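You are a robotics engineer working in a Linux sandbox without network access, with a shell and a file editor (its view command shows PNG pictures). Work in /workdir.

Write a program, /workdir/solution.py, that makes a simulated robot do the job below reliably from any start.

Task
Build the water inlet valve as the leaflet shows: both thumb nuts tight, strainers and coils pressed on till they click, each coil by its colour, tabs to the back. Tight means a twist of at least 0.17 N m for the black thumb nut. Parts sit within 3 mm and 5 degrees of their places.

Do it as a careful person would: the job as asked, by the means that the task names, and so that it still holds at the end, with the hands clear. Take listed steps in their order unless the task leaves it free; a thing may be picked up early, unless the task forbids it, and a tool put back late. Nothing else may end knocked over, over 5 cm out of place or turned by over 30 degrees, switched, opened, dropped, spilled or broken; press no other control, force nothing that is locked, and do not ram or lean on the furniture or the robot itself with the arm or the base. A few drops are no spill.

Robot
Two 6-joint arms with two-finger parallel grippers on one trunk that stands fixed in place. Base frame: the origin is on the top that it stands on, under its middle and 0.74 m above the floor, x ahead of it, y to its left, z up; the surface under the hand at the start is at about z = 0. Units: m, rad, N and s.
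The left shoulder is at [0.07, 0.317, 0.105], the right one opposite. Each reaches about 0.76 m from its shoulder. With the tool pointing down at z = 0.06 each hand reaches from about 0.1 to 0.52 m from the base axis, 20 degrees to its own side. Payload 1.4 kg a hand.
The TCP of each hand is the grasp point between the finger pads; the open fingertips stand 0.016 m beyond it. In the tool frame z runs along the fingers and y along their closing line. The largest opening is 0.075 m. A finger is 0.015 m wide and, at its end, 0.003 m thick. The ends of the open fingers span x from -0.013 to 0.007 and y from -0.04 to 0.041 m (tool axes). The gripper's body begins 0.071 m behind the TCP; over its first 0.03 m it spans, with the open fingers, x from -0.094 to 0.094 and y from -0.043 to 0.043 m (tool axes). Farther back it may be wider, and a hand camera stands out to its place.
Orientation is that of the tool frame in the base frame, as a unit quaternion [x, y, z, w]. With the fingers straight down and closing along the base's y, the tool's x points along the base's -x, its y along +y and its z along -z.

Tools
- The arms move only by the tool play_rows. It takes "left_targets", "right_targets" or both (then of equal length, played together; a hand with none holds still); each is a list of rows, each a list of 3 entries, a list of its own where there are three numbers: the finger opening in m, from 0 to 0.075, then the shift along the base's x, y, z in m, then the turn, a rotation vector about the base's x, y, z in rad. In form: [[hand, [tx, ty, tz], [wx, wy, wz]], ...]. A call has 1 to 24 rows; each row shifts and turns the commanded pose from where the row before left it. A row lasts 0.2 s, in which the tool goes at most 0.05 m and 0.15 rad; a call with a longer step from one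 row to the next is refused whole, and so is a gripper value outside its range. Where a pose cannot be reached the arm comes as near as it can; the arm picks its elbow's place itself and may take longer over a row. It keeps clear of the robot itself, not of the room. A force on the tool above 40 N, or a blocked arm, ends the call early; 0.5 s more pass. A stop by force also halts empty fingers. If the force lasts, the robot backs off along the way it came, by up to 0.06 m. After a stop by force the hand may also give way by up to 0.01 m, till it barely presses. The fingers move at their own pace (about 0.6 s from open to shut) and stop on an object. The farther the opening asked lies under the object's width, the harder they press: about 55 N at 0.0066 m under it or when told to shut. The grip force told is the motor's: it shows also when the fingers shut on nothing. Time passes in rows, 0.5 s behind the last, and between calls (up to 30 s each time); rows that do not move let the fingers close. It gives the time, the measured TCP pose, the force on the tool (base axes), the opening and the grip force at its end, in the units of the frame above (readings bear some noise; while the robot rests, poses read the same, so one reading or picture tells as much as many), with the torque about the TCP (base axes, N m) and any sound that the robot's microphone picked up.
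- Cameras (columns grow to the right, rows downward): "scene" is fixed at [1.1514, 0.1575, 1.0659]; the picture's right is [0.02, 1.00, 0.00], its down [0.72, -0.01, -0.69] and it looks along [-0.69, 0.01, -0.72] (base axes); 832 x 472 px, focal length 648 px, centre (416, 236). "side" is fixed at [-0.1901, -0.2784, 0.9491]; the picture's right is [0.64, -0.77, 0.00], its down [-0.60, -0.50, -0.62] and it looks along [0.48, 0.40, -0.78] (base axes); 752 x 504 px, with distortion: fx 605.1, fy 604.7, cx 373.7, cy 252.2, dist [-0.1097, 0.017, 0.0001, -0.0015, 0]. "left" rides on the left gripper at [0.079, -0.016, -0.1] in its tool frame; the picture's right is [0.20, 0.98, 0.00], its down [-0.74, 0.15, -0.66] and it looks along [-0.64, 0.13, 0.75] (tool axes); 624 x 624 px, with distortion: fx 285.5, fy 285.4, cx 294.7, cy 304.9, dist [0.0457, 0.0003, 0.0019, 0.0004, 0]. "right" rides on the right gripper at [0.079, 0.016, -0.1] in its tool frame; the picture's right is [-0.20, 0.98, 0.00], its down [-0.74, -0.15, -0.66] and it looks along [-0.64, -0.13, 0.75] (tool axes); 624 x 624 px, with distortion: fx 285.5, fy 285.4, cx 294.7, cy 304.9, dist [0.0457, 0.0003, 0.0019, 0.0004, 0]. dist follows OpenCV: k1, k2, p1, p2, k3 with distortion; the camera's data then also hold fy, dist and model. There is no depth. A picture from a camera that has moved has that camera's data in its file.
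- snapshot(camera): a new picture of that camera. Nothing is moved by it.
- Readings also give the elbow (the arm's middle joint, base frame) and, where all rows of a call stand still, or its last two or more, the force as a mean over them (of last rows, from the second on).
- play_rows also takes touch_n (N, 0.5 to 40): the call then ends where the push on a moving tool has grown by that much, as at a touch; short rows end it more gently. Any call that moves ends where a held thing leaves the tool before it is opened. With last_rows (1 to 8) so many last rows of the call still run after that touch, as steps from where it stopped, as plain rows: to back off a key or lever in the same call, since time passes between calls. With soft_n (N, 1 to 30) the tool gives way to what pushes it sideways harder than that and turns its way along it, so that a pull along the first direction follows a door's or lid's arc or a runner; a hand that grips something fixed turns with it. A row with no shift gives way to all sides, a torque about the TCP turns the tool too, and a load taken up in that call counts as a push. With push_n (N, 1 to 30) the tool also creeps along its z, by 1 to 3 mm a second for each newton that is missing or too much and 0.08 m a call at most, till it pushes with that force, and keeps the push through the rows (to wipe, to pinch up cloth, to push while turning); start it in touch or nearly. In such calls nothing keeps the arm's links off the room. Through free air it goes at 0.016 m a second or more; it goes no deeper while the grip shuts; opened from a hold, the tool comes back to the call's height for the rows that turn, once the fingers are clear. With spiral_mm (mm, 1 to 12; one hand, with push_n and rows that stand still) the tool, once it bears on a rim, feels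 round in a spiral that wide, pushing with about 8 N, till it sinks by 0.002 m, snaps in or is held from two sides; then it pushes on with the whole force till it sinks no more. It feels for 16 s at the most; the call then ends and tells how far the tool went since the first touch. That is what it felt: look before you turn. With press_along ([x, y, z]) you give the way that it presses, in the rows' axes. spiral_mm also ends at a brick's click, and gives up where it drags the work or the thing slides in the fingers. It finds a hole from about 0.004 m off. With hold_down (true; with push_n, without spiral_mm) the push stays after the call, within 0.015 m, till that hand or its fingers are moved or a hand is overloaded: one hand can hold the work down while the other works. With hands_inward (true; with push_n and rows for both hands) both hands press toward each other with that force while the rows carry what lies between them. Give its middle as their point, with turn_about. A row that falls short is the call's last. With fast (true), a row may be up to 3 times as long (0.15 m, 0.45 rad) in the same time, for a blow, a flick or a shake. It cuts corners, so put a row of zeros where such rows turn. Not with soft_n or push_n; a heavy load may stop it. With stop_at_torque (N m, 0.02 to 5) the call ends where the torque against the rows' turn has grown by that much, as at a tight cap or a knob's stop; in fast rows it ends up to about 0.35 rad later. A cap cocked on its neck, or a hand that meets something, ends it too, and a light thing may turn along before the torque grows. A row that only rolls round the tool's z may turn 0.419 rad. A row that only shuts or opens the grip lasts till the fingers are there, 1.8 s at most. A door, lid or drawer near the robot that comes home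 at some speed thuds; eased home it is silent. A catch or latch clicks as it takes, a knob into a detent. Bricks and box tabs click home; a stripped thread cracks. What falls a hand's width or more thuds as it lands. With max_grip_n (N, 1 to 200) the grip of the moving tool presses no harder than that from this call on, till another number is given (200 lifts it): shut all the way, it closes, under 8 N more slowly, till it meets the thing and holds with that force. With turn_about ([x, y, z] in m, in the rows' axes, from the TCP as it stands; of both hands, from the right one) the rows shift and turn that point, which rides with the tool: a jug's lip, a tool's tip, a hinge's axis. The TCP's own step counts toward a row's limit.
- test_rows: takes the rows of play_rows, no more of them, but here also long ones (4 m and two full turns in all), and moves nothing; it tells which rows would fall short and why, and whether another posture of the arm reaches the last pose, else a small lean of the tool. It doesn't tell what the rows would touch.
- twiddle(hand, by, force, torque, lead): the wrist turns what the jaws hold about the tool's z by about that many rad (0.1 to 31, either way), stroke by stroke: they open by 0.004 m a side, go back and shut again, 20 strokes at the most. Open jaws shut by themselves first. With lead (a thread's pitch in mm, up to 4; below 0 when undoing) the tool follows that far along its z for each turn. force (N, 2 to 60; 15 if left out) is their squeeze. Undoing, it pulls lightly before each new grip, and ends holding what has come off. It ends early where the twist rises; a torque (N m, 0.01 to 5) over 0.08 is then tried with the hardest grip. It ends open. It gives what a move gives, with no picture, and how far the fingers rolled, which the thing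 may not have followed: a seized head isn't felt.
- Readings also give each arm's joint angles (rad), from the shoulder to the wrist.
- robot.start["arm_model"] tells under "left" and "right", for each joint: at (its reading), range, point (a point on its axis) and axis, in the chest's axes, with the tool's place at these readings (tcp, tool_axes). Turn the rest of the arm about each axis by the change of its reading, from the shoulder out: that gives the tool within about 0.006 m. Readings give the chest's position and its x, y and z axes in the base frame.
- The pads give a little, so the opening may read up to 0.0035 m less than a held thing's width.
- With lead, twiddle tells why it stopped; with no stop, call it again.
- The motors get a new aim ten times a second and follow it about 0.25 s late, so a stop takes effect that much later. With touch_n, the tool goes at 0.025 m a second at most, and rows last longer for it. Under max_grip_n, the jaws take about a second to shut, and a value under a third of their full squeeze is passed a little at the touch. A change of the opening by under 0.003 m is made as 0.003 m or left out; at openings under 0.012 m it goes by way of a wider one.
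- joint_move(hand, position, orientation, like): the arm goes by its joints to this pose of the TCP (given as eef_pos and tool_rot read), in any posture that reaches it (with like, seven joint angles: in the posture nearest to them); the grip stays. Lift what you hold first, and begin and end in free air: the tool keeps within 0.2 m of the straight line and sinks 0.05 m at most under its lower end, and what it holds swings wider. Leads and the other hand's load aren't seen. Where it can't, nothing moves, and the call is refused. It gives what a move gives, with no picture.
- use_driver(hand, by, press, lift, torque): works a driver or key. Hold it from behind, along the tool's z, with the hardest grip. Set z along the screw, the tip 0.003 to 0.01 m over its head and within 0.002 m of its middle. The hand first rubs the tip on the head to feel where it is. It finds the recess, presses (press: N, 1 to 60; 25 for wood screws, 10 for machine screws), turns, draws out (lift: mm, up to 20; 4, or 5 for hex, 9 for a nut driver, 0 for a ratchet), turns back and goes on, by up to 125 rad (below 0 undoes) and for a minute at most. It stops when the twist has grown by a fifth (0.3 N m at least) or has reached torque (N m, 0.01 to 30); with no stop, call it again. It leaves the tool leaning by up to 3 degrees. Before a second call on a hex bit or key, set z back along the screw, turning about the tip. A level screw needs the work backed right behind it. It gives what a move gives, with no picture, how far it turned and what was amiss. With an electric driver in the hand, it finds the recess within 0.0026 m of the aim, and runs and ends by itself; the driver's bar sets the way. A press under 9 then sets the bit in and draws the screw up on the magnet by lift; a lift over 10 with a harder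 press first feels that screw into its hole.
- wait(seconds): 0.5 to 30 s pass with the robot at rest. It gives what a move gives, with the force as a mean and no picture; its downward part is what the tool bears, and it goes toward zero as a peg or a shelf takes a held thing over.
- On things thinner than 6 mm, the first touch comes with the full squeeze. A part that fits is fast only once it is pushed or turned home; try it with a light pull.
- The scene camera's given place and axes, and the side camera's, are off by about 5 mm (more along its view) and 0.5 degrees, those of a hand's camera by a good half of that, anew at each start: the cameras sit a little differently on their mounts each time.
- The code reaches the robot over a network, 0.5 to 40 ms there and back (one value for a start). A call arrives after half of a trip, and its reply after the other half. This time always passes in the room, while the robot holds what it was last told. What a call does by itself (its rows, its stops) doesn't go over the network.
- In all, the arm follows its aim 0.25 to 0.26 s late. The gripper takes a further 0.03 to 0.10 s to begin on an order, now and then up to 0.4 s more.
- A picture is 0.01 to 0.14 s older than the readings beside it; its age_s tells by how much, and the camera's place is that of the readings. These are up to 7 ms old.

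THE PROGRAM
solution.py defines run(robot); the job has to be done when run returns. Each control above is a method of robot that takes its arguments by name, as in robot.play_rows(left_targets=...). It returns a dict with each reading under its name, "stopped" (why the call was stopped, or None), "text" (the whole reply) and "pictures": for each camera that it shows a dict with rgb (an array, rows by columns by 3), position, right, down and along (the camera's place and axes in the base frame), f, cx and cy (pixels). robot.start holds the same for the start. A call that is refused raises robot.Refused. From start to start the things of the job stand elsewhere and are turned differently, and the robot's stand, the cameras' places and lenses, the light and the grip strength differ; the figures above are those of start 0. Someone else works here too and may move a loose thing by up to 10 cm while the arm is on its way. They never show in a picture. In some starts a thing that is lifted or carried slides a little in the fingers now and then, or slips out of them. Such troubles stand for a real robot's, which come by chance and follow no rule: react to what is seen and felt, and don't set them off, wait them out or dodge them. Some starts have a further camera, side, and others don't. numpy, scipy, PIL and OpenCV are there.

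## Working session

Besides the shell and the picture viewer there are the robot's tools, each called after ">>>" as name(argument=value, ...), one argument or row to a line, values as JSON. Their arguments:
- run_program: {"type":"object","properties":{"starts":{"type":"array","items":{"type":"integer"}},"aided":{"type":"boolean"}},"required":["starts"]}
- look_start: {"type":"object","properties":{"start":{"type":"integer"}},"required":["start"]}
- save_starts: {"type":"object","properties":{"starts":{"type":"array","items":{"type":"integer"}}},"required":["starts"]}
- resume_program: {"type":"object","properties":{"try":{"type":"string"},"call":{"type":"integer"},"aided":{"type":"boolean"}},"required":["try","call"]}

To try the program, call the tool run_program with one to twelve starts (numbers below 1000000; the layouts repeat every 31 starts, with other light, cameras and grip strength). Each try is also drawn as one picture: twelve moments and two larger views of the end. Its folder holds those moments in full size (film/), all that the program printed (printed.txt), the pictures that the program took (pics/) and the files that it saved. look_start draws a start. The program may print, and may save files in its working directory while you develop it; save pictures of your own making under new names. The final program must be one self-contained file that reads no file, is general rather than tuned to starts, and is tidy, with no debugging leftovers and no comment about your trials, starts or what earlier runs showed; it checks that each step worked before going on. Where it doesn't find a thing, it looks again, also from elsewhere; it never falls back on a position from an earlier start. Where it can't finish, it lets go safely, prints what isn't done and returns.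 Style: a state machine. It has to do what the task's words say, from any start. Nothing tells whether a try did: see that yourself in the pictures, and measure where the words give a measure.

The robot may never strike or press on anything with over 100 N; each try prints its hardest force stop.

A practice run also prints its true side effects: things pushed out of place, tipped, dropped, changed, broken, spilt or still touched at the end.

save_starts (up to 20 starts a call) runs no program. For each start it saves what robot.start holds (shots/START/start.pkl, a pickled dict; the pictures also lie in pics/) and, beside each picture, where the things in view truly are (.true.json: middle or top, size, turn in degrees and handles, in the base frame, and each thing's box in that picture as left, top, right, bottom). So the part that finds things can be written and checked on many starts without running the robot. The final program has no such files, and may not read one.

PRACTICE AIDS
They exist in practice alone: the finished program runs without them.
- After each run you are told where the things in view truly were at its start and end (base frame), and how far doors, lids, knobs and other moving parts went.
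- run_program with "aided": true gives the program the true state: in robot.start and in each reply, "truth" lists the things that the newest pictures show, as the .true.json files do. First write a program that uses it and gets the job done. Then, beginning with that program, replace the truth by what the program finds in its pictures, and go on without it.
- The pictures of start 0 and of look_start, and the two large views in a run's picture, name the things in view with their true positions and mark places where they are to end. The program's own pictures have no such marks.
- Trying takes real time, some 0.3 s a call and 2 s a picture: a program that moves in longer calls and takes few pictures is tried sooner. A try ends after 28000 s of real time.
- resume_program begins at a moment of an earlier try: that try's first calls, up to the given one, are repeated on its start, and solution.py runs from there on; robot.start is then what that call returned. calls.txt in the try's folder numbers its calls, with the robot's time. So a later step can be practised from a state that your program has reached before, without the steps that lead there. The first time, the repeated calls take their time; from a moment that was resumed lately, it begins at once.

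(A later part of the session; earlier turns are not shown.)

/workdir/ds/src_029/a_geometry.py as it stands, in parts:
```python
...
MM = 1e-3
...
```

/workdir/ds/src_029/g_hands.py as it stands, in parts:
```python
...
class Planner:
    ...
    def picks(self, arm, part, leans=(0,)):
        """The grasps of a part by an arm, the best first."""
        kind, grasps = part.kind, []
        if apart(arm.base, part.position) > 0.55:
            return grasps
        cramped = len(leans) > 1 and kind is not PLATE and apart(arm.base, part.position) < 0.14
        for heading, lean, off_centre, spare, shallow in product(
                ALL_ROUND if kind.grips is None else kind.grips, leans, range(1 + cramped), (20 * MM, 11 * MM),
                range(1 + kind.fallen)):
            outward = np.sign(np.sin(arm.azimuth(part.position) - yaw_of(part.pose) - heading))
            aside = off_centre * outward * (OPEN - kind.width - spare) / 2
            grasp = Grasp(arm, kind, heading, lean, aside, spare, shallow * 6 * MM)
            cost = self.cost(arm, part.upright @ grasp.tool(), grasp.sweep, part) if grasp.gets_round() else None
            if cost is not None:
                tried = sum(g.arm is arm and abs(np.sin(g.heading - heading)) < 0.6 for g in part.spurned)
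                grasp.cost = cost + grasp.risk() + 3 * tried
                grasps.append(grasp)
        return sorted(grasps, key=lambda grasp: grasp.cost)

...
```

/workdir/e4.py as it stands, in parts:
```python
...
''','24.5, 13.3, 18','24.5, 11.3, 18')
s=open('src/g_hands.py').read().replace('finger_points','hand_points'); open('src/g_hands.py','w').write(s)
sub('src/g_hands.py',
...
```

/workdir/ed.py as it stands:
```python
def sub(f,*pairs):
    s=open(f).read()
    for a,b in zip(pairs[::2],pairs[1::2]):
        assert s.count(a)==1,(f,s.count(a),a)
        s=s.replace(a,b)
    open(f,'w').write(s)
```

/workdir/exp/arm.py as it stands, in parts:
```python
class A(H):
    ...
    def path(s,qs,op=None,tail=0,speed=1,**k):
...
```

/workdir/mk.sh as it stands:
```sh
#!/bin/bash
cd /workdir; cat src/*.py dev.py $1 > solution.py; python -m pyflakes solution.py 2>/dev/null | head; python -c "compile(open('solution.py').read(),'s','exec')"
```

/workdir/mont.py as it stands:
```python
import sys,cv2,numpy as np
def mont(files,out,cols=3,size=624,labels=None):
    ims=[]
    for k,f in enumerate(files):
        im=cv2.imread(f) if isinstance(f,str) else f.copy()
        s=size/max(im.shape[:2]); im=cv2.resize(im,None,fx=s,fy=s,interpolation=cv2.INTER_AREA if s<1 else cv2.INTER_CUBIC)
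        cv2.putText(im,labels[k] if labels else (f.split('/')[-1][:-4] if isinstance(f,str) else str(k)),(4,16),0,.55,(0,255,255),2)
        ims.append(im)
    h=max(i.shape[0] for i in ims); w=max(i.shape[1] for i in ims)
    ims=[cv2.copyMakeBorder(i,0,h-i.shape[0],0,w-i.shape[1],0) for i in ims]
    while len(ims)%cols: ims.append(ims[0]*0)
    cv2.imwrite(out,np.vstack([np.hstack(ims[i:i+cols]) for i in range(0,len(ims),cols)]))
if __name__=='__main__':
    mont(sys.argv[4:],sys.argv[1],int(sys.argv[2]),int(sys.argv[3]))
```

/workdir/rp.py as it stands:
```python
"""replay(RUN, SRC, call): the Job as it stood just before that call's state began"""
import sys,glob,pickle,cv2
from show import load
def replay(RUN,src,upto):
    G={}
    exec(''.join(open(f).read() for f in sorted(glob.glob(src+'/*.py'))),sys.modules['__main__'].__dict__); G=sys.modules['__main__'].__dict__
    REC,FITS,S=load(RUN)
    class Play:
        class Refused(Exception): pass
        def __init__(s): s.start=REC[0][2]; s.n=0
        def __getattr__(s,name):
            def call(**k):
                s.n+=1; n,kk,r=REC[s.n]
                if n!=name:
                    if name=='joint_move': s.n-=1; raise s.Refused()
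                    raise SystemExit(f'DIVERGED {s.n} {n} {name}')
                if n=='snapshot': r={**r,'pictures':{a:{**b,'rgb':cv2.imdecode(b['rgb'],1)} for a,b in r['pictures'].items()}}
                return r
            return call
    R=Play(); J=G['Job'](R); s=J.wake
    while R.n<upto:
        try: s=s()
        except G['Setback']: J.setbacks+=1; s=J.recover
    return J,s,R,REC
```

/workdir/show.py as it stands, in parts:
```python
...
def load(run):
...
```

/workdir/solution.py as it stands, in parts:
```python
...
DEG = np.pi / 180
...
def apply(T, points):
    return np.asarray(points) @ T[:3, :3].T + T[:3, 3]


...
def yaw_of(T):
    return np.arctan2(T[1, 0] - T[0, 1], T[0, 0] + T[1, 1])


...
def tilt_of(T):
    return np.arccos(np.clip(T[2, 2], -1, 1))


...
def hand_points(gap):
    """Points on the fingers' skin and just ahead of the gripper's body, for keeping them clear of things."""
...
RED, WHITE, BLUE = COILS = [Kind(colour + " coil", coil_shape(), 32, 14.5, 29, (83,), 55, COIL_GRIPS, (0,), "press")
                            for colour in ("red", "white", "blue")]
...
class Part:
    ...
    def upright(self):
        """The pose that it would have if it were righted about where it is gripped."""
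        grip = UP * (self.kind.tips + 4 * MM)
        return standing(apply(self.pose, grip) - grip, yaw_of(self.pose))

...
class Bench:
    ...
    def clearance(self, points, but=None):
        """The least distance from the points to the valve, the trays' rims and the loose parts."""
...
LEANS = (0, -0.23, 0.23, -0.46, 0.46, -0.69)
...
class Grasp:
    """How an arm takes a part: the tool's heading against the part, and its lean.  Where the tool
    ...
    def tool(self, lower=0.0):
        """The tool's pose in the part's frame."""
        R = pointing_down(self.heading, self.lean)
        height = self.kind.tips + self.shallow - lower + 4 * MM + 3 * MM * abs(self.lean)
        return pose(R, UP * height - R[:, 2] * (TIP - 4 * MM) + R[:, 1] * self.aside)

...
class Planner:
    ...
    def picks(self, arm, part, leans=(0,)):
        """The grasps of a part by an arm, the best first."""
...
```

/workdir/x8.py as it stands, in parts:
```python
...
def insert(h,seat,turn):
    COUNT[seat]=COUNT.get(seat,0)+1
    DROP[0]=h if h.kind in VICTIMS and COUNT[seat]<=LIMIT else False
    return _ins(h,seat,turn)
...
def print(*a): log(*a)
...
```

>>> run_program(
  starts=[1,2,6,25,30,3,8,21,28],
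  aided=true,
)

```text
start 1: the program crashed; ended at 0 s after 0 calls; force stops 0; side effects: none; picture: runs/029_start1/film.png
truly, at the start (base frame, m): valve body middle [0.25, 0.189, 0.033], turned -158.0 degrees; diaphragm middle [0.108, 0.482, 0.007], turned -140.0 degrees; guide tube middle [0.326, 0.53, 0.027], turned -90.0 degrees; diaphragm middle [0.233, 0.564, 0.011], turned 136.0 degrees; guide tube middle [0.326, 0.46, 0.027], turned -90.0 degrees; diaphragm middle [0.256, 0.39, 0.011], turned -90.0 degrees; guide tube middle [0.326, 0.39, 0.027], turned -90.0 degrees; clamp plate middle [0.354, -0.1, 0.018], turned -90.0 degrees; black thumb nut middle [0.421, -0.04, 0.011], turned -90.0 degrees; strainer middle [0.396, 0.475, 0.013], turned -90.0 degrees; black thumb nut middle [0.421, -0.12, 0.011], turned -90.0 degrees; strainer middle [0.396, 0.405, 0.013], turned -90.0 degrees; red coil middle [0.26, -0.1, 0.019], turned -90.0 degrees; white coil middle [0.259, -0.209, 0.019], turned 111.0 degrees; blue coil middle [0.26, -0.028, 0.019], turned -90.0 degrees; valve leaflet middle [0.587, 0.201, 0.133], turned -91.0 degrees
truly, at the end (base frame, m): valve body middle [0.25, 0.189, 0.033], turned -158.0 degrees; diaphragm middle [0.108, 0.482, 0.007], turned -140.0 degrees; guide tube middle [0.326, 0.53, 0.027], turned -90.0 degrees; diaphragm middle [0.233, 0.564, 0.011], turned 136.0 degrees; guide tube middle [0.326, 0.46, 0.027], turned -90.0 degrees; diaphragm middle [0.256, 0.39, 0.011], turned -90.0 degrees; guide tube middle [0.326, 0.39, 0.027], turned -90.0 degrees; clamp plate middle [0.354, -0.1, 0.018], turned -90.0 degrees; black thumb nut middle [0.421, -0.04, 0.011], turned -90.0 degrees; strainer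 middle [0.396, 0.475, 0.013], turned -90.0 degrees; black thumb nut middle [0.421, -0.12, 0.011], turned -90.0 degrees; strainer middle [0.396, 0.405, 0.013], turned -90.0 degrees; red coil middle [0.26, -0.1, 0.019], turned -90.0 degrees; white coil middle [0.259, -0.209, 0.019], turned 111.0 degrees; blue coil middle [0.26, -0.028, 0.019], turned -90.0 degrees; valve leaflet middle [0.587, 0.201, 0.133], turned -91.0 degrees
Traceback (most recent call last):
  File "solution.py", line 2375, in run
    try: experiment(R) if 'experiment' in globals() else Job(R).run()
         ~~~~~~~~~~^^^
  File "solution.py", line 2422, in experiment
    try: s=s()
           ~^^
  File "solution.py", line 2060, in wake
    bench.calibrate_mount(arm, bench.robot.start["pictures"][arm.side])
    ~~~~~~~~~~~~~~~~~~~~~^^^^^^^^^^^^^^^^^^^^^^^^^^^^^^^^^^^^^^^^^^^^^^
  File "solution.py", line 1304, in calibrate_mount
    found = fit(view, shape, tool, [0.004] * 3 + [2 * MM] * 3, mount[:3, 3], (5, 4, 3, 2, 2, 1.5, 1, 1),
  File "solution.py", line 2289, in fit
    log(f'   fit#{NPIC[0]} {name} q={f.quality:.2f} n={f.count} at',f.pose[:3,3]*1e3,f'tilt {tilt_of(f.pose)/DEG:.1f} moved',d[:3]*1e3,d[3:]/DEG)
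    ~~~^^^^^^^^^^^^^^^^^^^^^^^^^^^^^^^^^^^^^^^^^^^^^^^^^^^^^^^^^^^^^^^^^^^^^^^^^^^^^^^^^^^^^^^^^^^^^^^^^^^^^^^^^^^^^^^^^^^^^^^^^^^^^^^^^^^^^^^^^^
  File "solution.py", line 2271, in log
    def log(*a): print(*a,file=OUT,flush=True)
                 ~~~~~^^^^^^^^^^^^^^^^^^^^^^^^
TypeError: print() got an unexpected keyword argument 'file'

During handling of the above exception, another exception occurred:

Traceback (most recent call last):
  File "solution.py", line 2376, in run
    except Exception: log(traceback.format_exc()); print(traceback.format_exc()[-300:])
                      ~~~^^^^^^^^^^^^^^^^^^^^^^^^
  File "solution.py", line 2271, in log
    def log(*a): print(*a,file=OUT,flush=True)
                 ~~~~~^^^^^^^^^^^^^^^^^^^^^^^^
TypeError: print() got an unexpected keyword argument 'file'

start 2: the program crashed; ended at 0 s after 0 calls; force stops 0; side effects: none; picture: runs/029_start2/film.png
truly, at the start (base frame, m): valve body middle [0.261, -0.078, 0.033], turned 34.0 degrees; diaphragm middle [0.161, 0.357, 0.007], turned -80.0 degrees; guide tube middle [0.276, 0.28, 0.027], turned -90.0 degrees; diaphragm middle [0.208, 0.379, 0.007], turned 167.0 degrees; guide tube middle [0.276, 0.21, 0.027], turned -90.0 degrees; diaphragm middle [0.206, 0.14, 0.011], turned -90.0 degrees; guide tube middle [0.276, 0.14, 0.027], turned -90.0 degrees; clamp plate middle [0.304, -0.35, 0.018], turned -90.0 degrees; black thumb nut middle [0.371, -0.29, 0.011], turned -90.0 degrees; strainer middle [0.346, 0.225, 0.013], turned -90.0 degrees; black thumb nut middle [0.371, -0.37, 0.011], turned -90.0 degrees; strainer middle [0.346, 0.155, 0.013], turned -90.0 degrees; red coil middle [0.149, -0.4, 0.02], turned 150.0 degrees; white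 coil middle [0.222, -0.447, 0.019], turned -108.0 degrees; blue coil middle [0.21, -0.278, 0.019], turned -90.0 degrees; coil tray middle [0.284, -0.35, 0.008], turned -90.0 degrees
truly, at the end (base frame, m): valve body middle [0.261, -0.078, 0.033], turned 34.0 degrees; diaphragm middle [0.161, 0.357, 0.007], turned -80.0 degrees; guide tube middle [0.276, 0.28, 0.027], turned -90.0 degrees; diaphragm middle [0.208, 0.379, 0.007], turned 167.0 degrees; guide tube middle [0.276, 0.21, 0.027], turned -90.0 degrees; diaphragm middle [0.206, 0.14, 0.011], turned -90.0 degrees; guide tube middle [0.276, 0.14, 0.027], turned -90.0 degrees; clamp plate middle [0.304, -0.35, 0.018], turned -90.0 degrees; black thumb nut middle [0.371, -0.29, 0.011], turned -90.0 degrees; strainer middle [0.346, 0.225, 0.013], turned -90.0 degrees; black thumb nut middle [0.371, -0.37, 0.011], turned -90.0 degrees; strainer middle [0.346, 0.155, 0.013], turned -90.0 degrees; red coil middle [0.149, -0.4, 0.02], turned 150.0 degrees; white coil middle [0.222, -0.447, 0.019], turned -108.0 degrees; blue coil middle [0.21, -0.278, 0.019], turned -90.0 degrees; coil tray middle [0.284, -0.35, 0.008], turned -90.0 degrees
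Traceback (most recent call last):
  File "solution.py", line 2375, in run
    try: experiment(R) if 'experiment' in globals() else Job(R).run()
         ~~~~~~~~~~^^^
  File "solution.py", line 2422, in experiment
    try: s=s()
           ~^^
  File "solution.py", line 2060, in wake
    bench.calibrate_mount(arm, bench.robot.start["pictures"][arm.side])
    ~~~~~~~~~~~~~~~~~~~~~^^^^^^^^^^^^^^^^^^^^^^^^^^^^^^^^^^^^^^^^^^^^^^
  File "solution.py", line 1304, in calibrate_mount
    found = fit(view, shape, tool, [0.004] * 3 + [2 * MM] * 3, mount[:3, 3], (5, 4, 3, 2, 2, 1.5, 1, 1),
  File "solution.py", line 2289, in fit
    log(f'   fit#{NPIC[0]} {name} q={f.quality:.2f} n={f.count} at',f.pose[:3,3]*1e3,f'tilt {tilt_of(f.pose)/DEG:.1f} moved',d[:3]*1e3,d[3:]/DEG)
    ~~~^^^^^^^^^^^^^^^^^^^^^^^^^^^^^^^^^^^^^^^^^^^^^^^^^^^^^^^^^^^^^^^^^^^^^^^^^^^^^^^^^^^^^^^^^^^^^^^^^^^^^^^^^^^^^^^^^^^^^^^^^^^^^^^^^^^^^^^^^^
  File "solution.py", line 2271, in log
    def log(*a): print(*a,file=OUT,flush=True)
                 ~~~~~^^^^^^^^^^^^^^^^^^^^^^^^
TypeError: print() got an unexpected keyword argument 'file'

During handling of the above exception, another exception occurred:

Traceback (most recent call last):
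  File "solution.py", line 2376, in run
    except Exception: log(traceback.format_exc()); print(traceback.format_exc()[-300:])
                      ~~~^^^^^^^^^^^^^^^^^^^^^^^^
  File "solution.py", line 2271, in log
    def log(*a): print(*a,file=OUT,flush=True)
                 ~~~~~^^^^^^^^^^^^^^^^^^^^^^^^
TypeError: print() got an unexpected keyword argument 'file'

start 6: the program crashed; ended at 0 s after 0 calls; force stops 0; side effects: none; picture: runs/029_start6/film.png
truly, at the start (base frame, m): valve body middle [0.303, 0.199, 0.033], turned -7.0 degrees; diaphragm middle [0.092, 0.518, 0.007], turned -26.0 degrees; guide tube middle [0.326, 0.53, 0.027], turned -90.0 degrees; diaphragm middle [0.108, 0.436, 0.007], turned 134.0 degrees; guide tube middle [0.326, 0.46, 0.027], turned -90.0 degrees; diaphragm middle [0.256, 0.39, 0.011], turned -90.0 degrees; guide tube middle [0.326, 0.39, 0.027], turned -90.0 degrees; clamp plate middle [0.354, -0.1, 0.018], turned -90.0 degrees; black thumb nut middle [0.421, -0.04, 0.011], turned -90.0 degrees; strainer middle [0.396, 0.475, 0.013], turned -90.0 degrees; black thumb nut middle [0.421, -0.12, 0.011], turned -90.0 degrees; strainer middle [0.396, 0.405, 0.013], turned -90.0 degrees; red coil middle [0.233, -0.113, 0.019], turned -20.0 degrees; white coil middle [0.221, -0.206, 0.019], turned 139.0 degrees; blue coil middle [0.26, -0.028, 0.019], turned -90.0 degrees; seal tray middle [0.334, 0.46, 0.007], turned -90.0 degrees
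truly, at the end (base frame, m): valve body middle [0.303, 0.199, 0.033], turned -7.0 degrees; diaphragm middle [0.092, 0.518, 0.007], turned -26.0 degrees; guide tube middle [0.326, 0.53, 0.027], turned -90.0 degrees; diaphragm middle [0.108, 0.436, 0.007], turned 134.0 degrees; guide tube middle [0.326, 0.46, 0.027], turned -90.0 degrees; diaphragm middle [0.256, 0.39, 0.011], turned -90.0 degrees; guide tube middle [0.326, 0.39, 0.027], turned -90.0 degrees; clamp plate middle [0.354, -0.1, 0.018], turned -90.0 degrees; black thumb nut middle [0.421, -0.04, 0.011], turned -90.0 degrees; strainer middle [0.396, 0.475, 0.013], turned -90.0 degrees; black thumb nut middle [0.421, -0.12, 0.011], turned -90.0 degrees; strainer middle [0.396, 0.405, 0.013], turned -90.0 degrees; red coil middle [0.233, -0.113, 0.019], turned -20.0 degrees; white coil middle [0.221, -0.206, 0.019], turned 139.0 degrees; blue coil middle [0.26, -0.028, 0.019], turned -90.0 degrees; seal tray middle [0.334, 0.46, 0.007], turned -90.0 degrees
Traceback (most recent call last):
  File "solution.py", line 2375, in run
    try: experiment(R) if 'experiment' in globals() else Job(R).run()
         ~~~~~~~~~~^^^
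  File "solution.py", line 2422, in experiment
    try: s=s()
           ~^^
  File "solution.py", line 2060, in wake
    bench.calibrate_mount(arm, bench.robot.start["pictures"][arm.side])
    ~~~~~~~~~~~~~~~~~~~~~^^^^^^^^^^^^^^^^^^^^^^^^^^^^^^^^^^^^^^^^^^^^^^
  File "solution.py", line 1304, in calibrate_mount
    found = fit(view, shape, tool, [0.004] * 3 + [2 * MM] * 3, mount[:3, 3], (5, 4, 3, 2, 2, 1.5, 1, 1),
  File "solution.py", line 2289, in fit
    log(f'   fit#{NPIC[0]} {name} q={f.quality:.2f} n={f.count} at',f.pose[:3,3]*1e3,f'tilt {tilt_of(f.pose)/DEG:.1f} moved',d[:3]*1e3,d[3:]/DEG)
    ~~~^^^^^^^^^^^^^^^^^^^^^^^^^^^^^^^^^^^^^^^^^^^^^^^^^^^^^^^^^^^^^^^^^^^^^^^^^^^^^^^^^^^^^^^^^^^^^^^^^^^^^^^^^^^^^^^^^^^^^^^^^^^^^^^^^^^^^^^^^^
  File "solution.py", line 2271, in log
    def log(*a): print(*a,file=OUT,flush=True)
                 ~~~~~^^^^^^^^^^^^^^^^^^^^^^^^
TypeError: print() got an unexpected keyword argument 'file'

During handling of the above exception, another exception occurred:

Traceback (most recent call last):
  File "solution.py", line 2376, in run
    except Exception: log(traceback.format_exc()); print(traceback.format_exc()[-300:])
                      ~~~^^^^^^^^^^^^^^^^^^^^^^^^
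  File "solution.py", line 2271, in log
    def log(*a): print(*a,file=OUT,flush=True)
                 ~~~~~^^^^^^^^^^^^^^^^^^^^^^^^
TypeError: print() got an unexpected keyword argument 'file'

start 25: the program crashed; ended at 0 s after 0 calls; force stops 0; side effects: none; picture: runs/029_start25/film.png
truly, at the start (base frame, m): valve body middle [0.324, 0.231, 0.033], turned -3.0 degrees; diaphragm middle [0.128, 0.411, 0.007], turned 5.0 degrees; guide tube middle [0.326, 0.53, 0.027], turned -90.0 degrees; diaphragm middle [0.262, 0.526, 0.011], turned 175.0 degrees; guide tube middle [0.326, 0.46, 0.027], turned -90.0 degrees; diaphragm middle [0.256, 0.39, 0.011], turned -90.0 degrees; guide tube middle [0.326, 0.39, 0.027], turned -90.0 degrees; clamp plate middle [0.354, -0.1, 0.018], turned -90.0 degrees; black thumb nut middle [0.421, -0.04, 0.011], turned -90.0 degrees; strainer middle [0.396, 0.475, 0.013], turned -90.0 degrees; black thumb nut middle [0.421, -0.12, 0.011], turned -90.0 degrees; strainer middle [0.396, 0.405, 0.013], turned -90.0 degrees; red coil middle [0.272, -0.092, 0.019], turned -141.0 degrees; white coil middle [0.261, -0.19, 0.019], turned 24.0 degrees; blue coil middle [0.26, -0.028, 0.019], turned -90.0 degrees; coil tray middle [0.334, -0.1, 0.008], turned -90.0 degrees
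truly, at the end (base frame, m): valve body middle [0.324, 0.231, 0.033], turned -3.0 degrees; diaphragm middle [0.128, 0.411, 0.007], turned 5.0 degrees; guide tube middle [0.326, 0.53, 0.027], turned -90.0 degrees; diaphragm middle [0.262, 0.526, 0.011], turned 175.0 degrees; guide tube middle [0.326, 0.46, 0.027], turned -90.0 degrees; diaphragm middle [0.256, 0.39, 0.011], turned -90.0 degrees; guide tube middle [0.326, 0.39, 0.027], turned -90.0 degrees; clamp plate middle [0.354, -0.1, 0.018], turned -90.0 degrees; black thumb nut middle [0.421, -0.04, 0.011], turned -90.0 degrees; strainer middle [0.396, 0.475, 0.013], turned -90.0 degrees; black thumb nut middle [0.421, -0.12, 0.011], turned -90.0 degrees; strainer middle [0.396, 0.405, 0.013], turned -90.0 degrees; red coil middle [0.272, -0.092, 0.019], turned -141.0 degrees; white coil middle [0.261, -0.19, 0.019], turned 24.0 degrees; blue coil middle [0.26, -0.028, 0.019], turned -90.0 degrees; coil tray middle [0.334, -0.1, 0.008], turned -90.0 degrees
Traceback (most recent call last):
  File "solution.py", line 2375, in run
    try: experiment(R) if 'experiment' in globals() else Job(R).run()
         ~~~~~~~~~~^^^
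  File "solution.py", line 2422, in experiment
    try: s=s()
           ~^^
  File "solution.py", line 2060, in wake
    bench.calibrate_mount(arm, bench.robot.start["pictures"][arm.side])
    ~~~~~~~~~~~~~~~~~~~~~^^^^^^^^^^^^^^^^^^^^^^^^^^^^^^^^^^^^^^^^^^^^^^
  File "solution.py", line 1304, in calibrate_mount
    found = fit(view, shape, tool, [0.004] * 3 + [2 * MM] * 3, mount[:3, 3], (5, 4, 3, 2, 2, 1.5, 1, 1),
  File "solution.py", line 2289, in fit
    log(f'   fit#{NPIC[0]} {name} q={f.quality:.2f} n={f.count} at',f.pose[:3,3]*1e3,f'tilt {tilt_of(f.pose)/DEG:.1f} moved',d[:3]*1e3,d[3:]/DEG)
    ~~~^^^^^^^^^^^^^^^^^^^^^^^^^^^^^^^^^^^^^^^^^^^^^^^^^^^^^^^^^^^^^^^^^^^^^^^^^^^^^^^^^^^^^^^^^^^^^^^^^^^^^^^^^^^^^^^^^^^^^^^^^^^^^^^^^^^^^^^^^^
  File "solution.py", line 2271, in log
    def log(*a): print(*a,file=OUT,flush=True)
                 ~~~~~^^^^^^^^^^^^^^^^^^^^^^^^
TypeError: print() got an unexpected keyword argument 'file'

During handling of the above exception, another exception occurred:

Traceback (most recent call last):
  File "solution.py", line 2376, in run
    except Exception: log(traceback.format_exc()); print(traceback.format_exc()[-300:])
                      ~~~^^^^^^^^^^^^^^^^^^^^^^^^
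  File "solution.py", line 2271, in log
    def log(*a): print(*a,file=OUT,flush=True)
                 ~~~~~^^^^^^^^^^^^^^^^^^^^^^^^
TypeError: print() got an unexpected keyword argument 'file'

start 30: the program crashed; ended at 0 s after 0 calls; force stops 0; side effects: none; picture: runs/029_start30/film.png
truly, at the start (base frame, m): valve body middle [0.275, 0.199, 0.033], turned -164.0 degrees; diaphragm middle [0.16, 0.619, 0.007], turned 64.0 degrees; guide tube middle [0.326, 0.53, 0.027], turned -90.0 degrees; diaphragm middle [0.105, 0.517, 0.007], turned -49.0 degrees; guide tube middle [0.326, 0.46, 0.027], turned -90.0 degrees; diaphragm middle [0.256, 0.39, 0.011], turned -90.0 degrees; guide tube middle [0.326, 0.39, 0.027], turned -90.0 degrees; clamp plate middle [0.354, -0.1, 0.018], turned -90.0 degrees; black thumb nut middle [0.421, -0.04, 0.011], turned -90.0 degrees; strainer middle [0.396, 0.475, 0.013], turned -90.0 degrees; black thumb nut middle [0.421, -0.12, 0.011], turned -90.0 degrees; strainer middle [0.396, 0.405, 0.013], turned -90.0 degrees; red coil middle [0.227, -0.109, 0.019], turned -6.0 degrees; white coil middle [0.224, -0.176, 0.019], turned 71.0 degrees; blue coil middle [0.26, -0.028, 0.019], turned -90.0 degrees; seal tray middle [0.334, 0.46, 0.007], turned -90.0 degrees
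truly, at the end (base frame, m): valve body middle [0.275, 0.199, 0.033], turned -164.0 degrees; diaphragm middle [0.16, 0.619, 0.007], turned 64.0 degrees; guide tube middle [0.326, 0.53, 0.027], turned -90.0 degrees; diaphragm middle [0.105, 0.517, 0.007], turned -49.0 degrees; guide tube middle [0.326, 0.46, 0.027], turned -90.0 degrees; diaphragm middle [0.256, 0.39, 0.011], turned -90.0 degrees; guide tube middle [0.326, 0.39, 0.027], turned -90.0 degrees; clamp plate middle [0.354, -0.1, 0.018], turned -90.0 degrees; black thumb nut middle [0.421, -0.04, 0.011], turned -90.0 degrees; strainer middle [0.396, 0.475, 0.013], turned -90.0 degrees; black thumb nut middle [0.421, -0.12, 0.011], turned -90.0 degrees; strainer middle [0.396, 0.405, 0.013], turned -90.0 degrees; red coil middle [0.227, -0.109, 0.019], turned -6.0 degrees; white coil middle [0.224, -0.176, 0.019], turned 71.0 degrees; blue coil middle [0.26, -0.028, 0.019], turned -90.0 degrees; seal tray middle [0.334, 0.46, 0.007], turned -90.0 degrees
Traceback (most recent call last):
  File "solution.py", line 2375, in run
    try: experiment(R) if 'experiment' in globals() else Job(R).run()
         ~~~~~~~~~~^^^
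  File "solution.py", line 2422, in experiment
    try: s=s()
           ~^^
  File "solution.py", line 2060, in wake
    bench.calibrate_mount(arm, bench.robot.start["pictures"][arm.side])
    ~~~~~~~~~~~~~~~~~~~~~^^^^^^^^^^^^^^^^^^^^^^^^^^^^^^^^^^^^^^^^^^^^^^
  File "solution.py", line 1304, in calibrate_mount
    found = fit(view, shape, tool, [0.004] * 3 + [2 * MM] * 3, mount[:3, 3], (5, 4, 3, 2, 2, 1.5, 1, 1),
  File "solution.py", line 2289, in fit
    log(f'   fit#{NPIC[0]} {name} q={f.quality:.2f} n={f.count} at',f.pose[:3,3]*1e3,f'tilt {tilt_of(f.pose)/DEG:.1f} moved',d[:3]*1e3,d[3:]/DEG)
    ~~~^^^^^^^^^^^^^^^^^^^^^^^^^^^^^^^^^^^^^^^^^^^^^^^^^^^^^^^^^^^^^^^^^^^^^^^^^^^^^^^^^^^^^^^^^^^^^^^^^^^^^^^^^^^^^^^^^^^^^^^^^^^^^^^^^^^^^^^^^^
  File "solution.py", line 2271, in log
    def log(*a): print(*a,file=OUT,flush=True)
                 ~~~~~^^^^^^^^^^^^^^^^^^^^^^^^
TypeError: print() got an unexpected keyword argument 'file'

During handling of the above exception, another exception occurred:

Traceback (most recent call last):
  File "solution.py", line 2376, in run
    except Exception: log(traceback.format_exc()); print(traceback.format_exc()[-300:])
                      ~~~^^^^^^^^^^^^^^^^^^^^^^^^
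  File "solution.py", line 2271, in log
    def log(*a): print(*a,file=OUT,flush=True)
                 ~~~~~^^^^^^^^^^^^^^^^^^^^^^^^
TypeError: print() got an unexpected keyword argument 'file'

start 3: the program crashed; ended at 0 s after 0 calls; force stops 0; side effects: none; picture: runs/029_start3/film.png
truly, at the start (base frame, m): valve body middle [0.323, 0.203, 0.033], turned -145.0 degrees; diaphragm middle [0.249, 0.568, 0.011], turned -16.0 degrees; guide tube middle [0.326, 0.53, 0.027], turned -90.0 degrees; diaphragm middle [0.105, 0.505, 0.007], turned 49.0 degrees; guide tube middle [0.326, 0.46, 0.027], turned -90.0 degrees; diaphragm middle [0.256, 0.39, 0.011], turned -90.0 degrees; guide tube middle [0.326, 0.39, 0.027], turned -90.0 degrees; clamp plate middle [0.354, -0.1, 0.018], turned -90.0 degrees; black thumb nut middle [0.421, -0.04, 0.011], turned -90.0 degrees; strainer middle [0.396, 0.475, 0.013], turned -90.0 degrees; black thumb nut middle [0.421, -0.12, 0.011], turned -90.0 degrees; strainer middle [0.396, 0.405, 0.013], turned -90.0 degrees; red coil middle [0.218, -0.11, 0.02], turned 106.0 degrees; white coil middle [0.269, -0.178, 0.019], turned 135.0 degrees; blue coil middle [0.259, -0.028, 0.019], turned -90.0 degrees; seal tray middle [0.334, 0.46, 0.007], turned -90.0 degrees
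truly, at the end (base frame, m): valve body middle [0.323, 0.203, 0.033], turned -145.0 degrees; diaphragm middle [0.249, 0.568, 0.011], turned -16.0 degrees; guide tube middle [0.326, 0.53, 0.027], turned -90.0 degrees; diaphragm middle [0.105, 0.505, 0.007], turned 49.0 degrees; guide tube middle [0.326, 0.46, 0.027], turned -90.0 degrees; diaphragm middle [0.256, 0.39, 0.011], turned -90.0 degrees; guide tube middle [0.326, 0.39, 0.027], turned -90.0 degrees; clamp plate middle [0.354, -0.1, 0.018], turned -90.0 degrees; black thumb nut middle [0.421, -0.04, 0.011], turned -90.0 degrees; strainer middle [0.396, 0.475, 0.013], turned -90.0 degrees; black thumb nut middle [0.421, -0.12, 0.011], turned -90.0 degrees; strainer middle [0.396, 0.405, 0.013], turned -90.0 degrees; red coil middle [0.218, -0.11, 0.02], turned 106.0 degrees; white coil middle [0.269, -0.178, 0.019], turned 135.0 degrees; blue coil middle [0.259, -0.028, 0.019], turned -90.0 degrees; seal tray middle [0.334, 0.46, 0.007], turned -90.0 degrees
Traceback (most recent call last):
  File "solution.py", line 2375, in run
    try: experiment(R) if 'experiment' in globals() else Job(R).run()
         ~~~~~~~~~~^^^
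  File "solution.py", line 2422, in experiment
    try: s=s()
           ~^^
  File "solution.py", line 2060, in wake
    bench.calibrate_mount(arm, bench.robot.start["pictures"][arm.side])
    ~~~~~~~~~~~~~~~~~~~~~^^^^^^^^^^^^^^^^^^^^^^^^^^^^^^^^^^^^^^^^^^^^^^
  File "solution.py", line 1304, in calibrate_mount
    found = fit(view, shape, tool, [0.004] * 3 + [2 * MM] * 3, mount[:3, 3], (5, 4, 3, 2, 2, 1.5, 1, 1),
  File "solution.py", line 2289, in fit
    log(f'   fit#{NPIC[0]} {name} q={f.quality:.2f} n={f.count} at',f.pose[:3,3]*1e3,f'tilt {tilt_of(f.pose)/DEG:.1f} moved',d[:3]*1e3,d[3:]/DEG)
    ~~~^^^^^^^^^^^^^^^^^^^^^^^^^^^^^^^^^^^^^^^^^^^^^^^^^^^^^^^^^^^^^^^^^^^^^^^^^^^^^^^^^^^^^^^^^^^^^^^^^^^^^^^^^^^^^^^^^^^^^^^^^^^^^^^^^^^^^^^^^^
  File "solution.py", line 2271, in log
    def log(*a): print(*a,file=OUT,flush=True)
                 ~~~~~^^^^^^^^^^^^^^^^^^^^^^^^
TypeError: print() got an unexpected keyword argument 'file'

During handling of the above exception, another exception occurred:

Traceback (most recent call last):
  File "solution.py", line 2376, in run
    except Exception: log(traceback.format_exc()); print(traceback.format_exc()[-300:])
                      ~~~^^^^^^^^^^^^^^^^^^^^^^^^
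  File "solution.py", line 2271, in log
    def log(*a): print(*a,file=OUT,flush=True)
                 ~~~~~^^^^^^^^^^^^^^^^^^^^^^^^
TypeError: print() got an unexpected keyword argument 'file'

start 8: the program crashed; ended at 0 s after 0 calls; force stops 0; side effects: none; picture: runs/029_start8/film.png
truly, at the start (base frame, m): valve body middle [0.251, -0.08, 0.033], turned -149.0 degrees; diaphragm middle [0.163, 0.375, 0.007], turned 108.0 degrees; guide tube middle [0.276, 0.28, 0.027], turned -90.0 degrees; diaphragm middle [0.206, 0.21, 0.011], turned -90.0 degrees; guide tube middle [0.276, 0.21, 0.027], turned -90.0 degrees; diaphragm middle [0.206, 0.14, 0.011], turned -90.0 degrees; guide tube middle [0.276, 0.14, 0.027], turned -90.0 degrees; clamp plate middle [0.298, -0.345, 0.018], turned -88.0 degrees; black thumb nut middle [0.363, -0.283, 0.011], turned -88.0 degrees; strainer middle [0.346, 0.225, 0.013], turned -90.0 degrees; black thumb nut middle [0.366, -0.363, 0.011], turned -88.0 degrees; strainer middle [0.346, 0.155, 0.013], turned -90.0 degrees; red coil middle [0.2, -0.368, 0.019], turned -61.0 degrees; white coil middle [0.206, -0.421, 0.019], turned -88.0 degrees; blue coil middle [0.201, -0.277, 0.019], turned -88.0 degrees; coil tray middle [0.278, -0.346, 0.008], turned -88.0 degrees
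truly, at the end (base frame, m): valve body middle [0.251, -0.08, 0.033], turned -149.0 degrees; diaphragm middle [0.163, 0.375, 0.007], turned 108.0 degrees; guide tube middle [0.276, 0.28, 0.027], turned -90.0 degrees; diaphragm middle [0.206, 0.21, 0.011], turned -90.0 degrees; guide tube middle [0.276, 0.21, 0.027], turned -90.0 degrees; diaphragm middle [0.206, 0.14, 0.011], turned -90.0 degrees; guide tube middle [0.276, 0.14, 0.027], turned -90.0 degrees; clamp plate middle [0.298, -0.345, 0.018], turned -88.0 degrees; black thumb nut middle [0.363, -0.283, 0.011], turned -88.0 degrees; strainer middle [0.346, 0.225, 0.013], turned -90.0 degrees; black thumb nut middle [0.366, -0.363, 0.011], turned -88.0 degrees; strainer middle [0.346, 0.155, 0.013], turned -90.0 degrees; red coil middle [0.2, -0.368, 0.019], turned -61.0 degrees; white coil middle [0.206, -0.421, 0.019], turned -88.0 degrees; blue coil middle [0.201, -0.277, 0.019], turned -88.0 degrees; coil tray middle [0.278, -0.346, 0.008], turned -88.0 degrees
Traceback (most recent call last):
  File "solution.py", line 2375, in run
    try: experiment(R) if 'experiment' in globals() else Job(R).run()
         ~~~~~~~~~~^^^
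  File "solution.py", line 2422, in experiment
    try: s=s()
           ~^^
  File "solution.py", line 2060, in wake
    bench.calibrate_mount(arm, bench.robot.start["pictures"][arm.side])
    ~~~~~~~~~~~~~~~~~~~~~^^^^^^^^^^^^^^^^^^^^^^^^^^^^^^^^^^^^^^^^^^^^^^
  File "solution.py", line 1304, in calibrate_mount
    found = fit(view, shape, tool, [0.004] * 3 + [2 * MM] * 3, mount[:3, 3], (5, 4, 3, 2, 2, 1.5, 1, 1),
  File "solution.py", line 2289, in fit
    log(f'   fit#{NPIC[0]} {name} q={f.quality:.2f} n={f.count} at',f.pose[:3,3]*1e3,f'tilt {tilt_of(f.pose)/DEG:.1f} moved',d[:3]*1e3,d[3:]/DEG)
    ~~~^^^^^^^^^^^^^^^^^^^^^^^^^^^^^^^^^^^^^^^^^^^^^^^^^^^^^^^^^^^^^^^^^^^^^^^^^^^^^^^^^^^^^^^^^^^^^^^^^^^^^^^^^^^^^^^^^^^^^^^^^^^^^^^^^^^^^^^^^^
  File "solution.py", line 2271, in log
    def log(*a): print(*a,file=OUT,flush=True)
                 ~~~~~^^^^^^^^^^^^^^^^^^^^^^^^
TypeError: print() got an unexpected keyword argument 'file'

During handling of the above exception, another exception occurred:

Traceback (most recent call last):
  File "solution.py", line 2376, in run
    except Exception: log(traceback.format_exc()); print(traceback.format_exc()[-300:])
                      ~~~^^^^^^^^^^^^^^^^^^^^^^^^
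  File "solution.py", line 2271, in log
    def log(*a): print(*a,file=OUT,flush=True)
                 ~~~~~^^^^^^^^^^^^^^^^^^^^^^^^
TypeError: print() got an unexpected keyword argument 'file'

start 21: the program crashed; ended at 0 s after 0 calls; force stops 0; side effects: none; picture: runs/029_start21/film.png
truly, at the start (base frame, m): valve body middle [0.3, 0.211, 0.033], turned 3.0 degrees; diaphragm middle [0.111, 0.463, 0.007], turned -74.0 degrees; guide tube middle [0.326, 0.53, 0.027], turned -90.0 degrees; diaphragm middle [0.256, 0.46, 0.011], turned -90.0 degrees; guide tube middle [0.326, 0.46, 0.027], turned -90.0 degrees; diaphragm middle [0.256, 0.39, 0.011], turned -90.0 degrees; guide tube middle [0.326, 0.39, 0.027], turned -90.0 degrees; clamp plate middle [0.354, -0.1, 0.018], turned -90.0 degrees; black thumb nut middle [0.421, -0.04, 0.011], turned -90.0 degrees; strainer middle [0.396, 0.475, 0.013], turned -90.0 degrees; black thumb nut middle [0.421, -0.12, 0.011], turned -90.0 degrees; strainer middle [0.396, 0.405, 0.013], turned -90.0 degrees; red coil middle [0.239, -0.093, 0.019], turned -24.0 degrees; white coil middle [0.26, -0.172, 0.019], turned -90.0 degrees; blue coil middle [0.26, -0.028, 0.019], turned -90.0 degrees; coil tray middle [0.334, -0.1, 0.008], turned -90.0 degrees
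truly, at the end (base frame, m): valve body middle [0.3, 0.211, 0.033], turned 3.0 degrees; diaphragm middle [0.111, 0.463, 0.007], turned -74.0 degrees; guide tube middle [0.326, 0.53, 0.027], turned -90.0 degrees; diaphragm middle [0.256, 0.46, 0.011], turned -90.0 degrees; guide tube middle [0.326, 0.46, 0.027], turned -90.0 degrees; diaphragm middle [0.256, 0.39, 0.011], turned -90.0 degrees; guide tube middle [0.326, 0.39, 0.027], turned -90.0 degrees; clamp plate middle [0.354, -0.1, 0.018], turned -90.0 degrees; black thumb nut middle [0.421, -0.04, 0.011], turned -90.0 degrees; strainer middle [0.396, 0.475, 0.013], turned -90.0 degrees; black thumb nut middle [0.421, -0.12, 0.011], turned -90.0 degrees; strainer middle [0.396, 0.405, 0.013], turned -90.0 degrees; red coil middle [0.239, -0.093, 0.019], turned -24.0 degrees; white coil middle [0.26, -0.172, 0.019], turned -90.0 degrees; blue coil middle [0.26, -0.028, 0.019], turned -90.0 degrees; coil tray middle [0.334, -0.1, 0.008], turned -90.0 degrees
Traceback (most recent call last):
  File "solution.py", line 2375, in run
    try: experiment(R) if 'experiment' in globals() else Job(R).run()
         ~~~~~~~~~~^^^
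  File "solution.py", line 2422, in experiment
    try: s=s()
           ~^^
  File "solution.py", line 2060, in wake
    bench.calibrate_mount(arm, bench.robot.start["pictures"][arm.side])
    ~~~~~~~~~~~~~~~~~~~~~^^^^^^^^^^^^^^^^^^^^^^^^^^^^^^^^^^^^^^^^^^^^^^
  File "solution.py", line 1304, in calibrate_mount
    found = fit(view, shape, tool, [0.004] * 3 + [2 * MM] * 3, mount[:3, 3], (5, 4, 3, 2, 2, 1.5, 1, 1),
  File "solution.py", line 2289, in fit
    log(f'   fit#{NPIC[0]} {name} q={f.quality:.2f} n={f.count} at',f.pose[:3,3]*1e3,f'tilt {tilt_of(f.pose)/DEG:.1f} moved',d[:3]*1e3,d[3:]/DEG)
    ~~~^^^^^^^^^^^^^^^^^^^^^^^^^^^^^^^^^^^^^^^^^^^^^^^^^^^^^^^^^^^^^^^^^^^^^^^^^^^^^^^^^^^^^^^^^^^^^^^^^^^^^^^^^^^^^^^^^^^^^^^^^^^^^^^^^^^^^^^^^^
  File "solution.py", line 2271, in log
    def log(*a): print(*a,file=OUT,flush=True)
                 ~~~~~^^^^^^^^^^^^^^^^^^^^^^^^
TypeError: print() got an unexpected keyword argument 'file'

During handling of the above exception, another exception occurred:

Traceback (most recent call last):
  File "solution.py", line 2376, in run
    except Exception: log(traceback.format_exc()); print(traceback.format_exc()[-300:])
                      ~~~^^^^^^^^^^^^^^^^^^^^^^^^
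  File "solution.py", line 2271, in log
    def log(*a): print(*a,file=OUT,flush=True)
                 ~~~~~^^^^^^^^^^^^^^^^^^^^^^^^
TypeError: print() got an unexpected keyword argument 'file'

start 28: the program crashed; ended at 0 s after 0 calls; force stops 0; side effects: none; picture: runs/029_start28/film.png
truly, at the start (base frame, m): valve body middle [0.288, 0.21, 0.033], turned 176.0 degrees; diaphragm middle [0.141, 0.449, 0.007], turned 119.0 degrees; guide tube middle [0.326, 0.53, 0.027], turned -90.0 degrees; diaphragm middle [0.176, 0.627, 0.007], turned -169.0 degrees; guide tube middle [0.326, 0.46, 0.027], turned -90.0 degrees; diaphragm middle [0.256, 0.39, 0.011], turned -90.0 degrees; guide tube middle [0.326, 0.39, 0.027], turned -90.0 degrees; clamp plate middle [0.354, -0.1, 0.018], turned -90.0 degrees; black thumb nut middle [0.421, -0.04, 0.011], turned -90.0 degrees; strainer middle [0.396, 0.475, 0.013], turned -90.0 degrees; black thumb nut middle [0.421, -0.12, 0.011], turned -90.0 degrees; strainer middle [0.396, 0.405, 0.013], turned -90.0 degrees; red coil middle [0.26, -0.1, 0.019], turned -90.0 degrees; white coil middle [0.251, -0.163, 0.019], turned 95.0 degrees; blue coil middle [0.26, -0.028, 0.019], turned -90.0 degrees; valve leaflet middle [0.592, 0.205, 0.133], turned -91.0 degrees
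truly, at the end (base frame, m): valve body middle [0.288, 0.21, 0.033], turned 176.0 degrees; diaphragm middle [0.141, 0.449, 0.007], turned 119.0 degrees; guide tube middle [0.326, 0.53, 0.027], turned -90.0 degrees; diaphragm middle [0.176, 0.627, 0.007], turned -169.0 degrees; guide tube middle [0.326, 0.46, 0.027], turned -90.0 degrees; diaphragm middle [0.256, 0.39, 0.011], turned -90.0 degrees; guide tube middle [0.326, 0.39, 0.027], turned -90.0 degrees; clamp plate middle [0.354, -0.1, 0.018], turned -90.0 degrees; black thumb nut middle [0.421, -0.04, 0.011], turned -90.0 degrees; strainer middle [0.396, 0.475, 0.013], turned -90.0 degrees; black thumb nut middle [0.421, -0.12, 0.011], turned -90.0 degrees; strainer middle [0.396, 0.405, 0.013], turned -90.0 degrees; red coil middle [0.26, -0.1, 0.019], turned -90.0 degrees; white coil middle [0.251, -0.163, 0.019], turned 95.0 degrees; blue coil middle [0.26, -0.028, 0.019], turned -90.0 degrees; valve leaflet middle [0.592, 0.205, 0.133], turned -91.0 degrees
Traceback (most recent call last):
  File "solution.py", line 2375, in run
    try: experiment(R) if 'experiment' in globals() else Job(R).run()
         ~~~~~~~~~~^^^
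  File "solution.py", line 2422, in experiment
    try: s=s()
           ~^^
  File "solution.py", line 2060, in wake
    bench.calibrate_mount(arm, bench.robot.start["pictures"][arm.side])
    ~~~~~~~~~~~~~~~~~~~~~^^^^^^^^^^^^^^^^^^^^^^^^^^^^^^^^^^^^^^^^^^^^^^
  File "solution.py", line 1304, in calibrate_mount
    found = fit(view, shape, tool, [0.004] * 3 + [2 * MM] * 3, mount[:3, 3], (5, 4, 3, 2, 2, 1.5, 1, 1),
  File "solution.py", line 2289, in fit
    log(f'   fit#{NPIC[0]} {name} q={f.quality:.2f} n={f.count} at',f.pose[:3,3]*1e3,f'tilt {tilt_of(f.pose)/DEG:.1f} moved',d[:3]*1e3,d[3:]/DEG)
    ~~~^^^^^^^^^^^^^^^^^^^^^^^^^^^^^^^^^^^^^^^^^^^^^^^^^^^^^^^^^^^^^^^^^^^^^^^^^^^^^^^^^^^^^^^^^^^^^^^^^^^^^^^^^^^^^^^^^^^^^^^^^^^^^^^^^^^^^^^^^^
  File "solution.py", line 2271, in log
    def log(*a): print(*a,file=OUT,flush=True)
                 ~~~~~^^^^^^^^^^^^^^^^^^^^^^^^
TypeError: print() got an unexpected keyword argument 'file'

During handling of the above exception, another exception occurred:

Traceback (most recent call last):
  File "solution.py", line 2376, in run
    except Exception: log(traceback.format_exc()); print(traceback.format_exc()[-300:])
                      ~~~^^^^^^^^^^^^^^^^^^^^^^^^
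  File "solution.py", line 2271, in log
    def log(*a): print(*a,file=OUT,flush=True)
                 ~~~~~^^^^^^^^^^^^^^^^^^^^^^^^
TypeError: print() got an unexpected keyword argument 'file'
```

```bash
cd /workdir && sed -i '/^def print/d' x8.py && ./mk.sh x8.py && cat > smoke.py <<'E'
"""smoke.py RUN N : runs solution.py against the first N recorded calls"""
import sys,os,runpy,cv2,tempfile
sys.path.insert(0,'/workdir')
from show import load
REC,_,_=load(sys.argv[1]); N=int(sys.argv[2])
class Play:
    class Refused(Exception): pass
    def __init__(s): s.start=REC[0][2]; s.n=0
    def __getattr__(s,name):
        def call(**k):
            s.n+=1
            if s.n>N or s.n>=len(REC): raise SystemExit('smoke ok')
            n,kk,r=REC[s.n]
            if n!=name:
                if name=='joint_move': s.n-=1; raise s.Refused()
                raise SystemExit(f'diverged at {s.n} {n} {name}')
            if n=='snapshot': r={**r,'pictures':{a:{**b,'rgb':cv2.imdecode(b['rgb'],1)} for a,b in r['pictures'].items()}}
            return r
        return call
os.makedirs('/tmp/smoke',exist_ok=True); os.chdir('/tmp/smoke'); runpy.run_path('/workdir/solution.py')['run'](Play())
E
cat > t83.py <<'E'
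from rp import replay
J,s,R,REC=replay('028_start30','ds/src_028',963)
print(s.__name__); s=s()
b=J.bench; p=[p for p in b.parts if p.kind is RED][0]; print(p.position,yaw_of(p.pose)/DEG,tilt_of(p.pose)/DEG)
for a in b.arms: print(a.side,[(round(g.heading/DEG),g.lean,round(g.cost,1)) for g in J.planner.picks(a,p,LEANS)][:8])
g=Grasp(b.helper,RED,-90*DEG); pts=apply(p.upright@g.tool(),hand_points(g.opening)); print(b.clearance(pts,p),pts[:,2].min())
for k in range(964,971): print(REC[k][2]['text'][:150])
E
(python t83.py > t83.out 2>&1 &) ; python smoke.py 028_start52 150; sleep 60; cat t83.out
```

```text
tick_off
[ 0.23705819 -0.11531125  0.00132867] -4.554418903907686 0.6509623825572806
left []
right []
0.0008274746258445757 0.015827474625844575
every row is in reach
every row is in reach
every row is in reach
every row is in reach
every row is in reach
every row is in reach
every row is in reachsmoke ok
```

```bash
cd /workdir && python - <<'E'
from ed import sub
sub('src/g_hands.py','range(1 + kind.fallen)):','range(1 + (kind.fallen or kind in COILS))):','shallow * 6 * MM','shallow * 5 * MM')
E
./mk.sh x8.py && rm -rf ds/src_029 runs/029_* && cp -r src ds/src_030 && python smoke.py 028_start52 130; df -h /workdir | tail -1
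```

```text
/dev/vda        252G  5.7G   76G   7% /smoke ok
```

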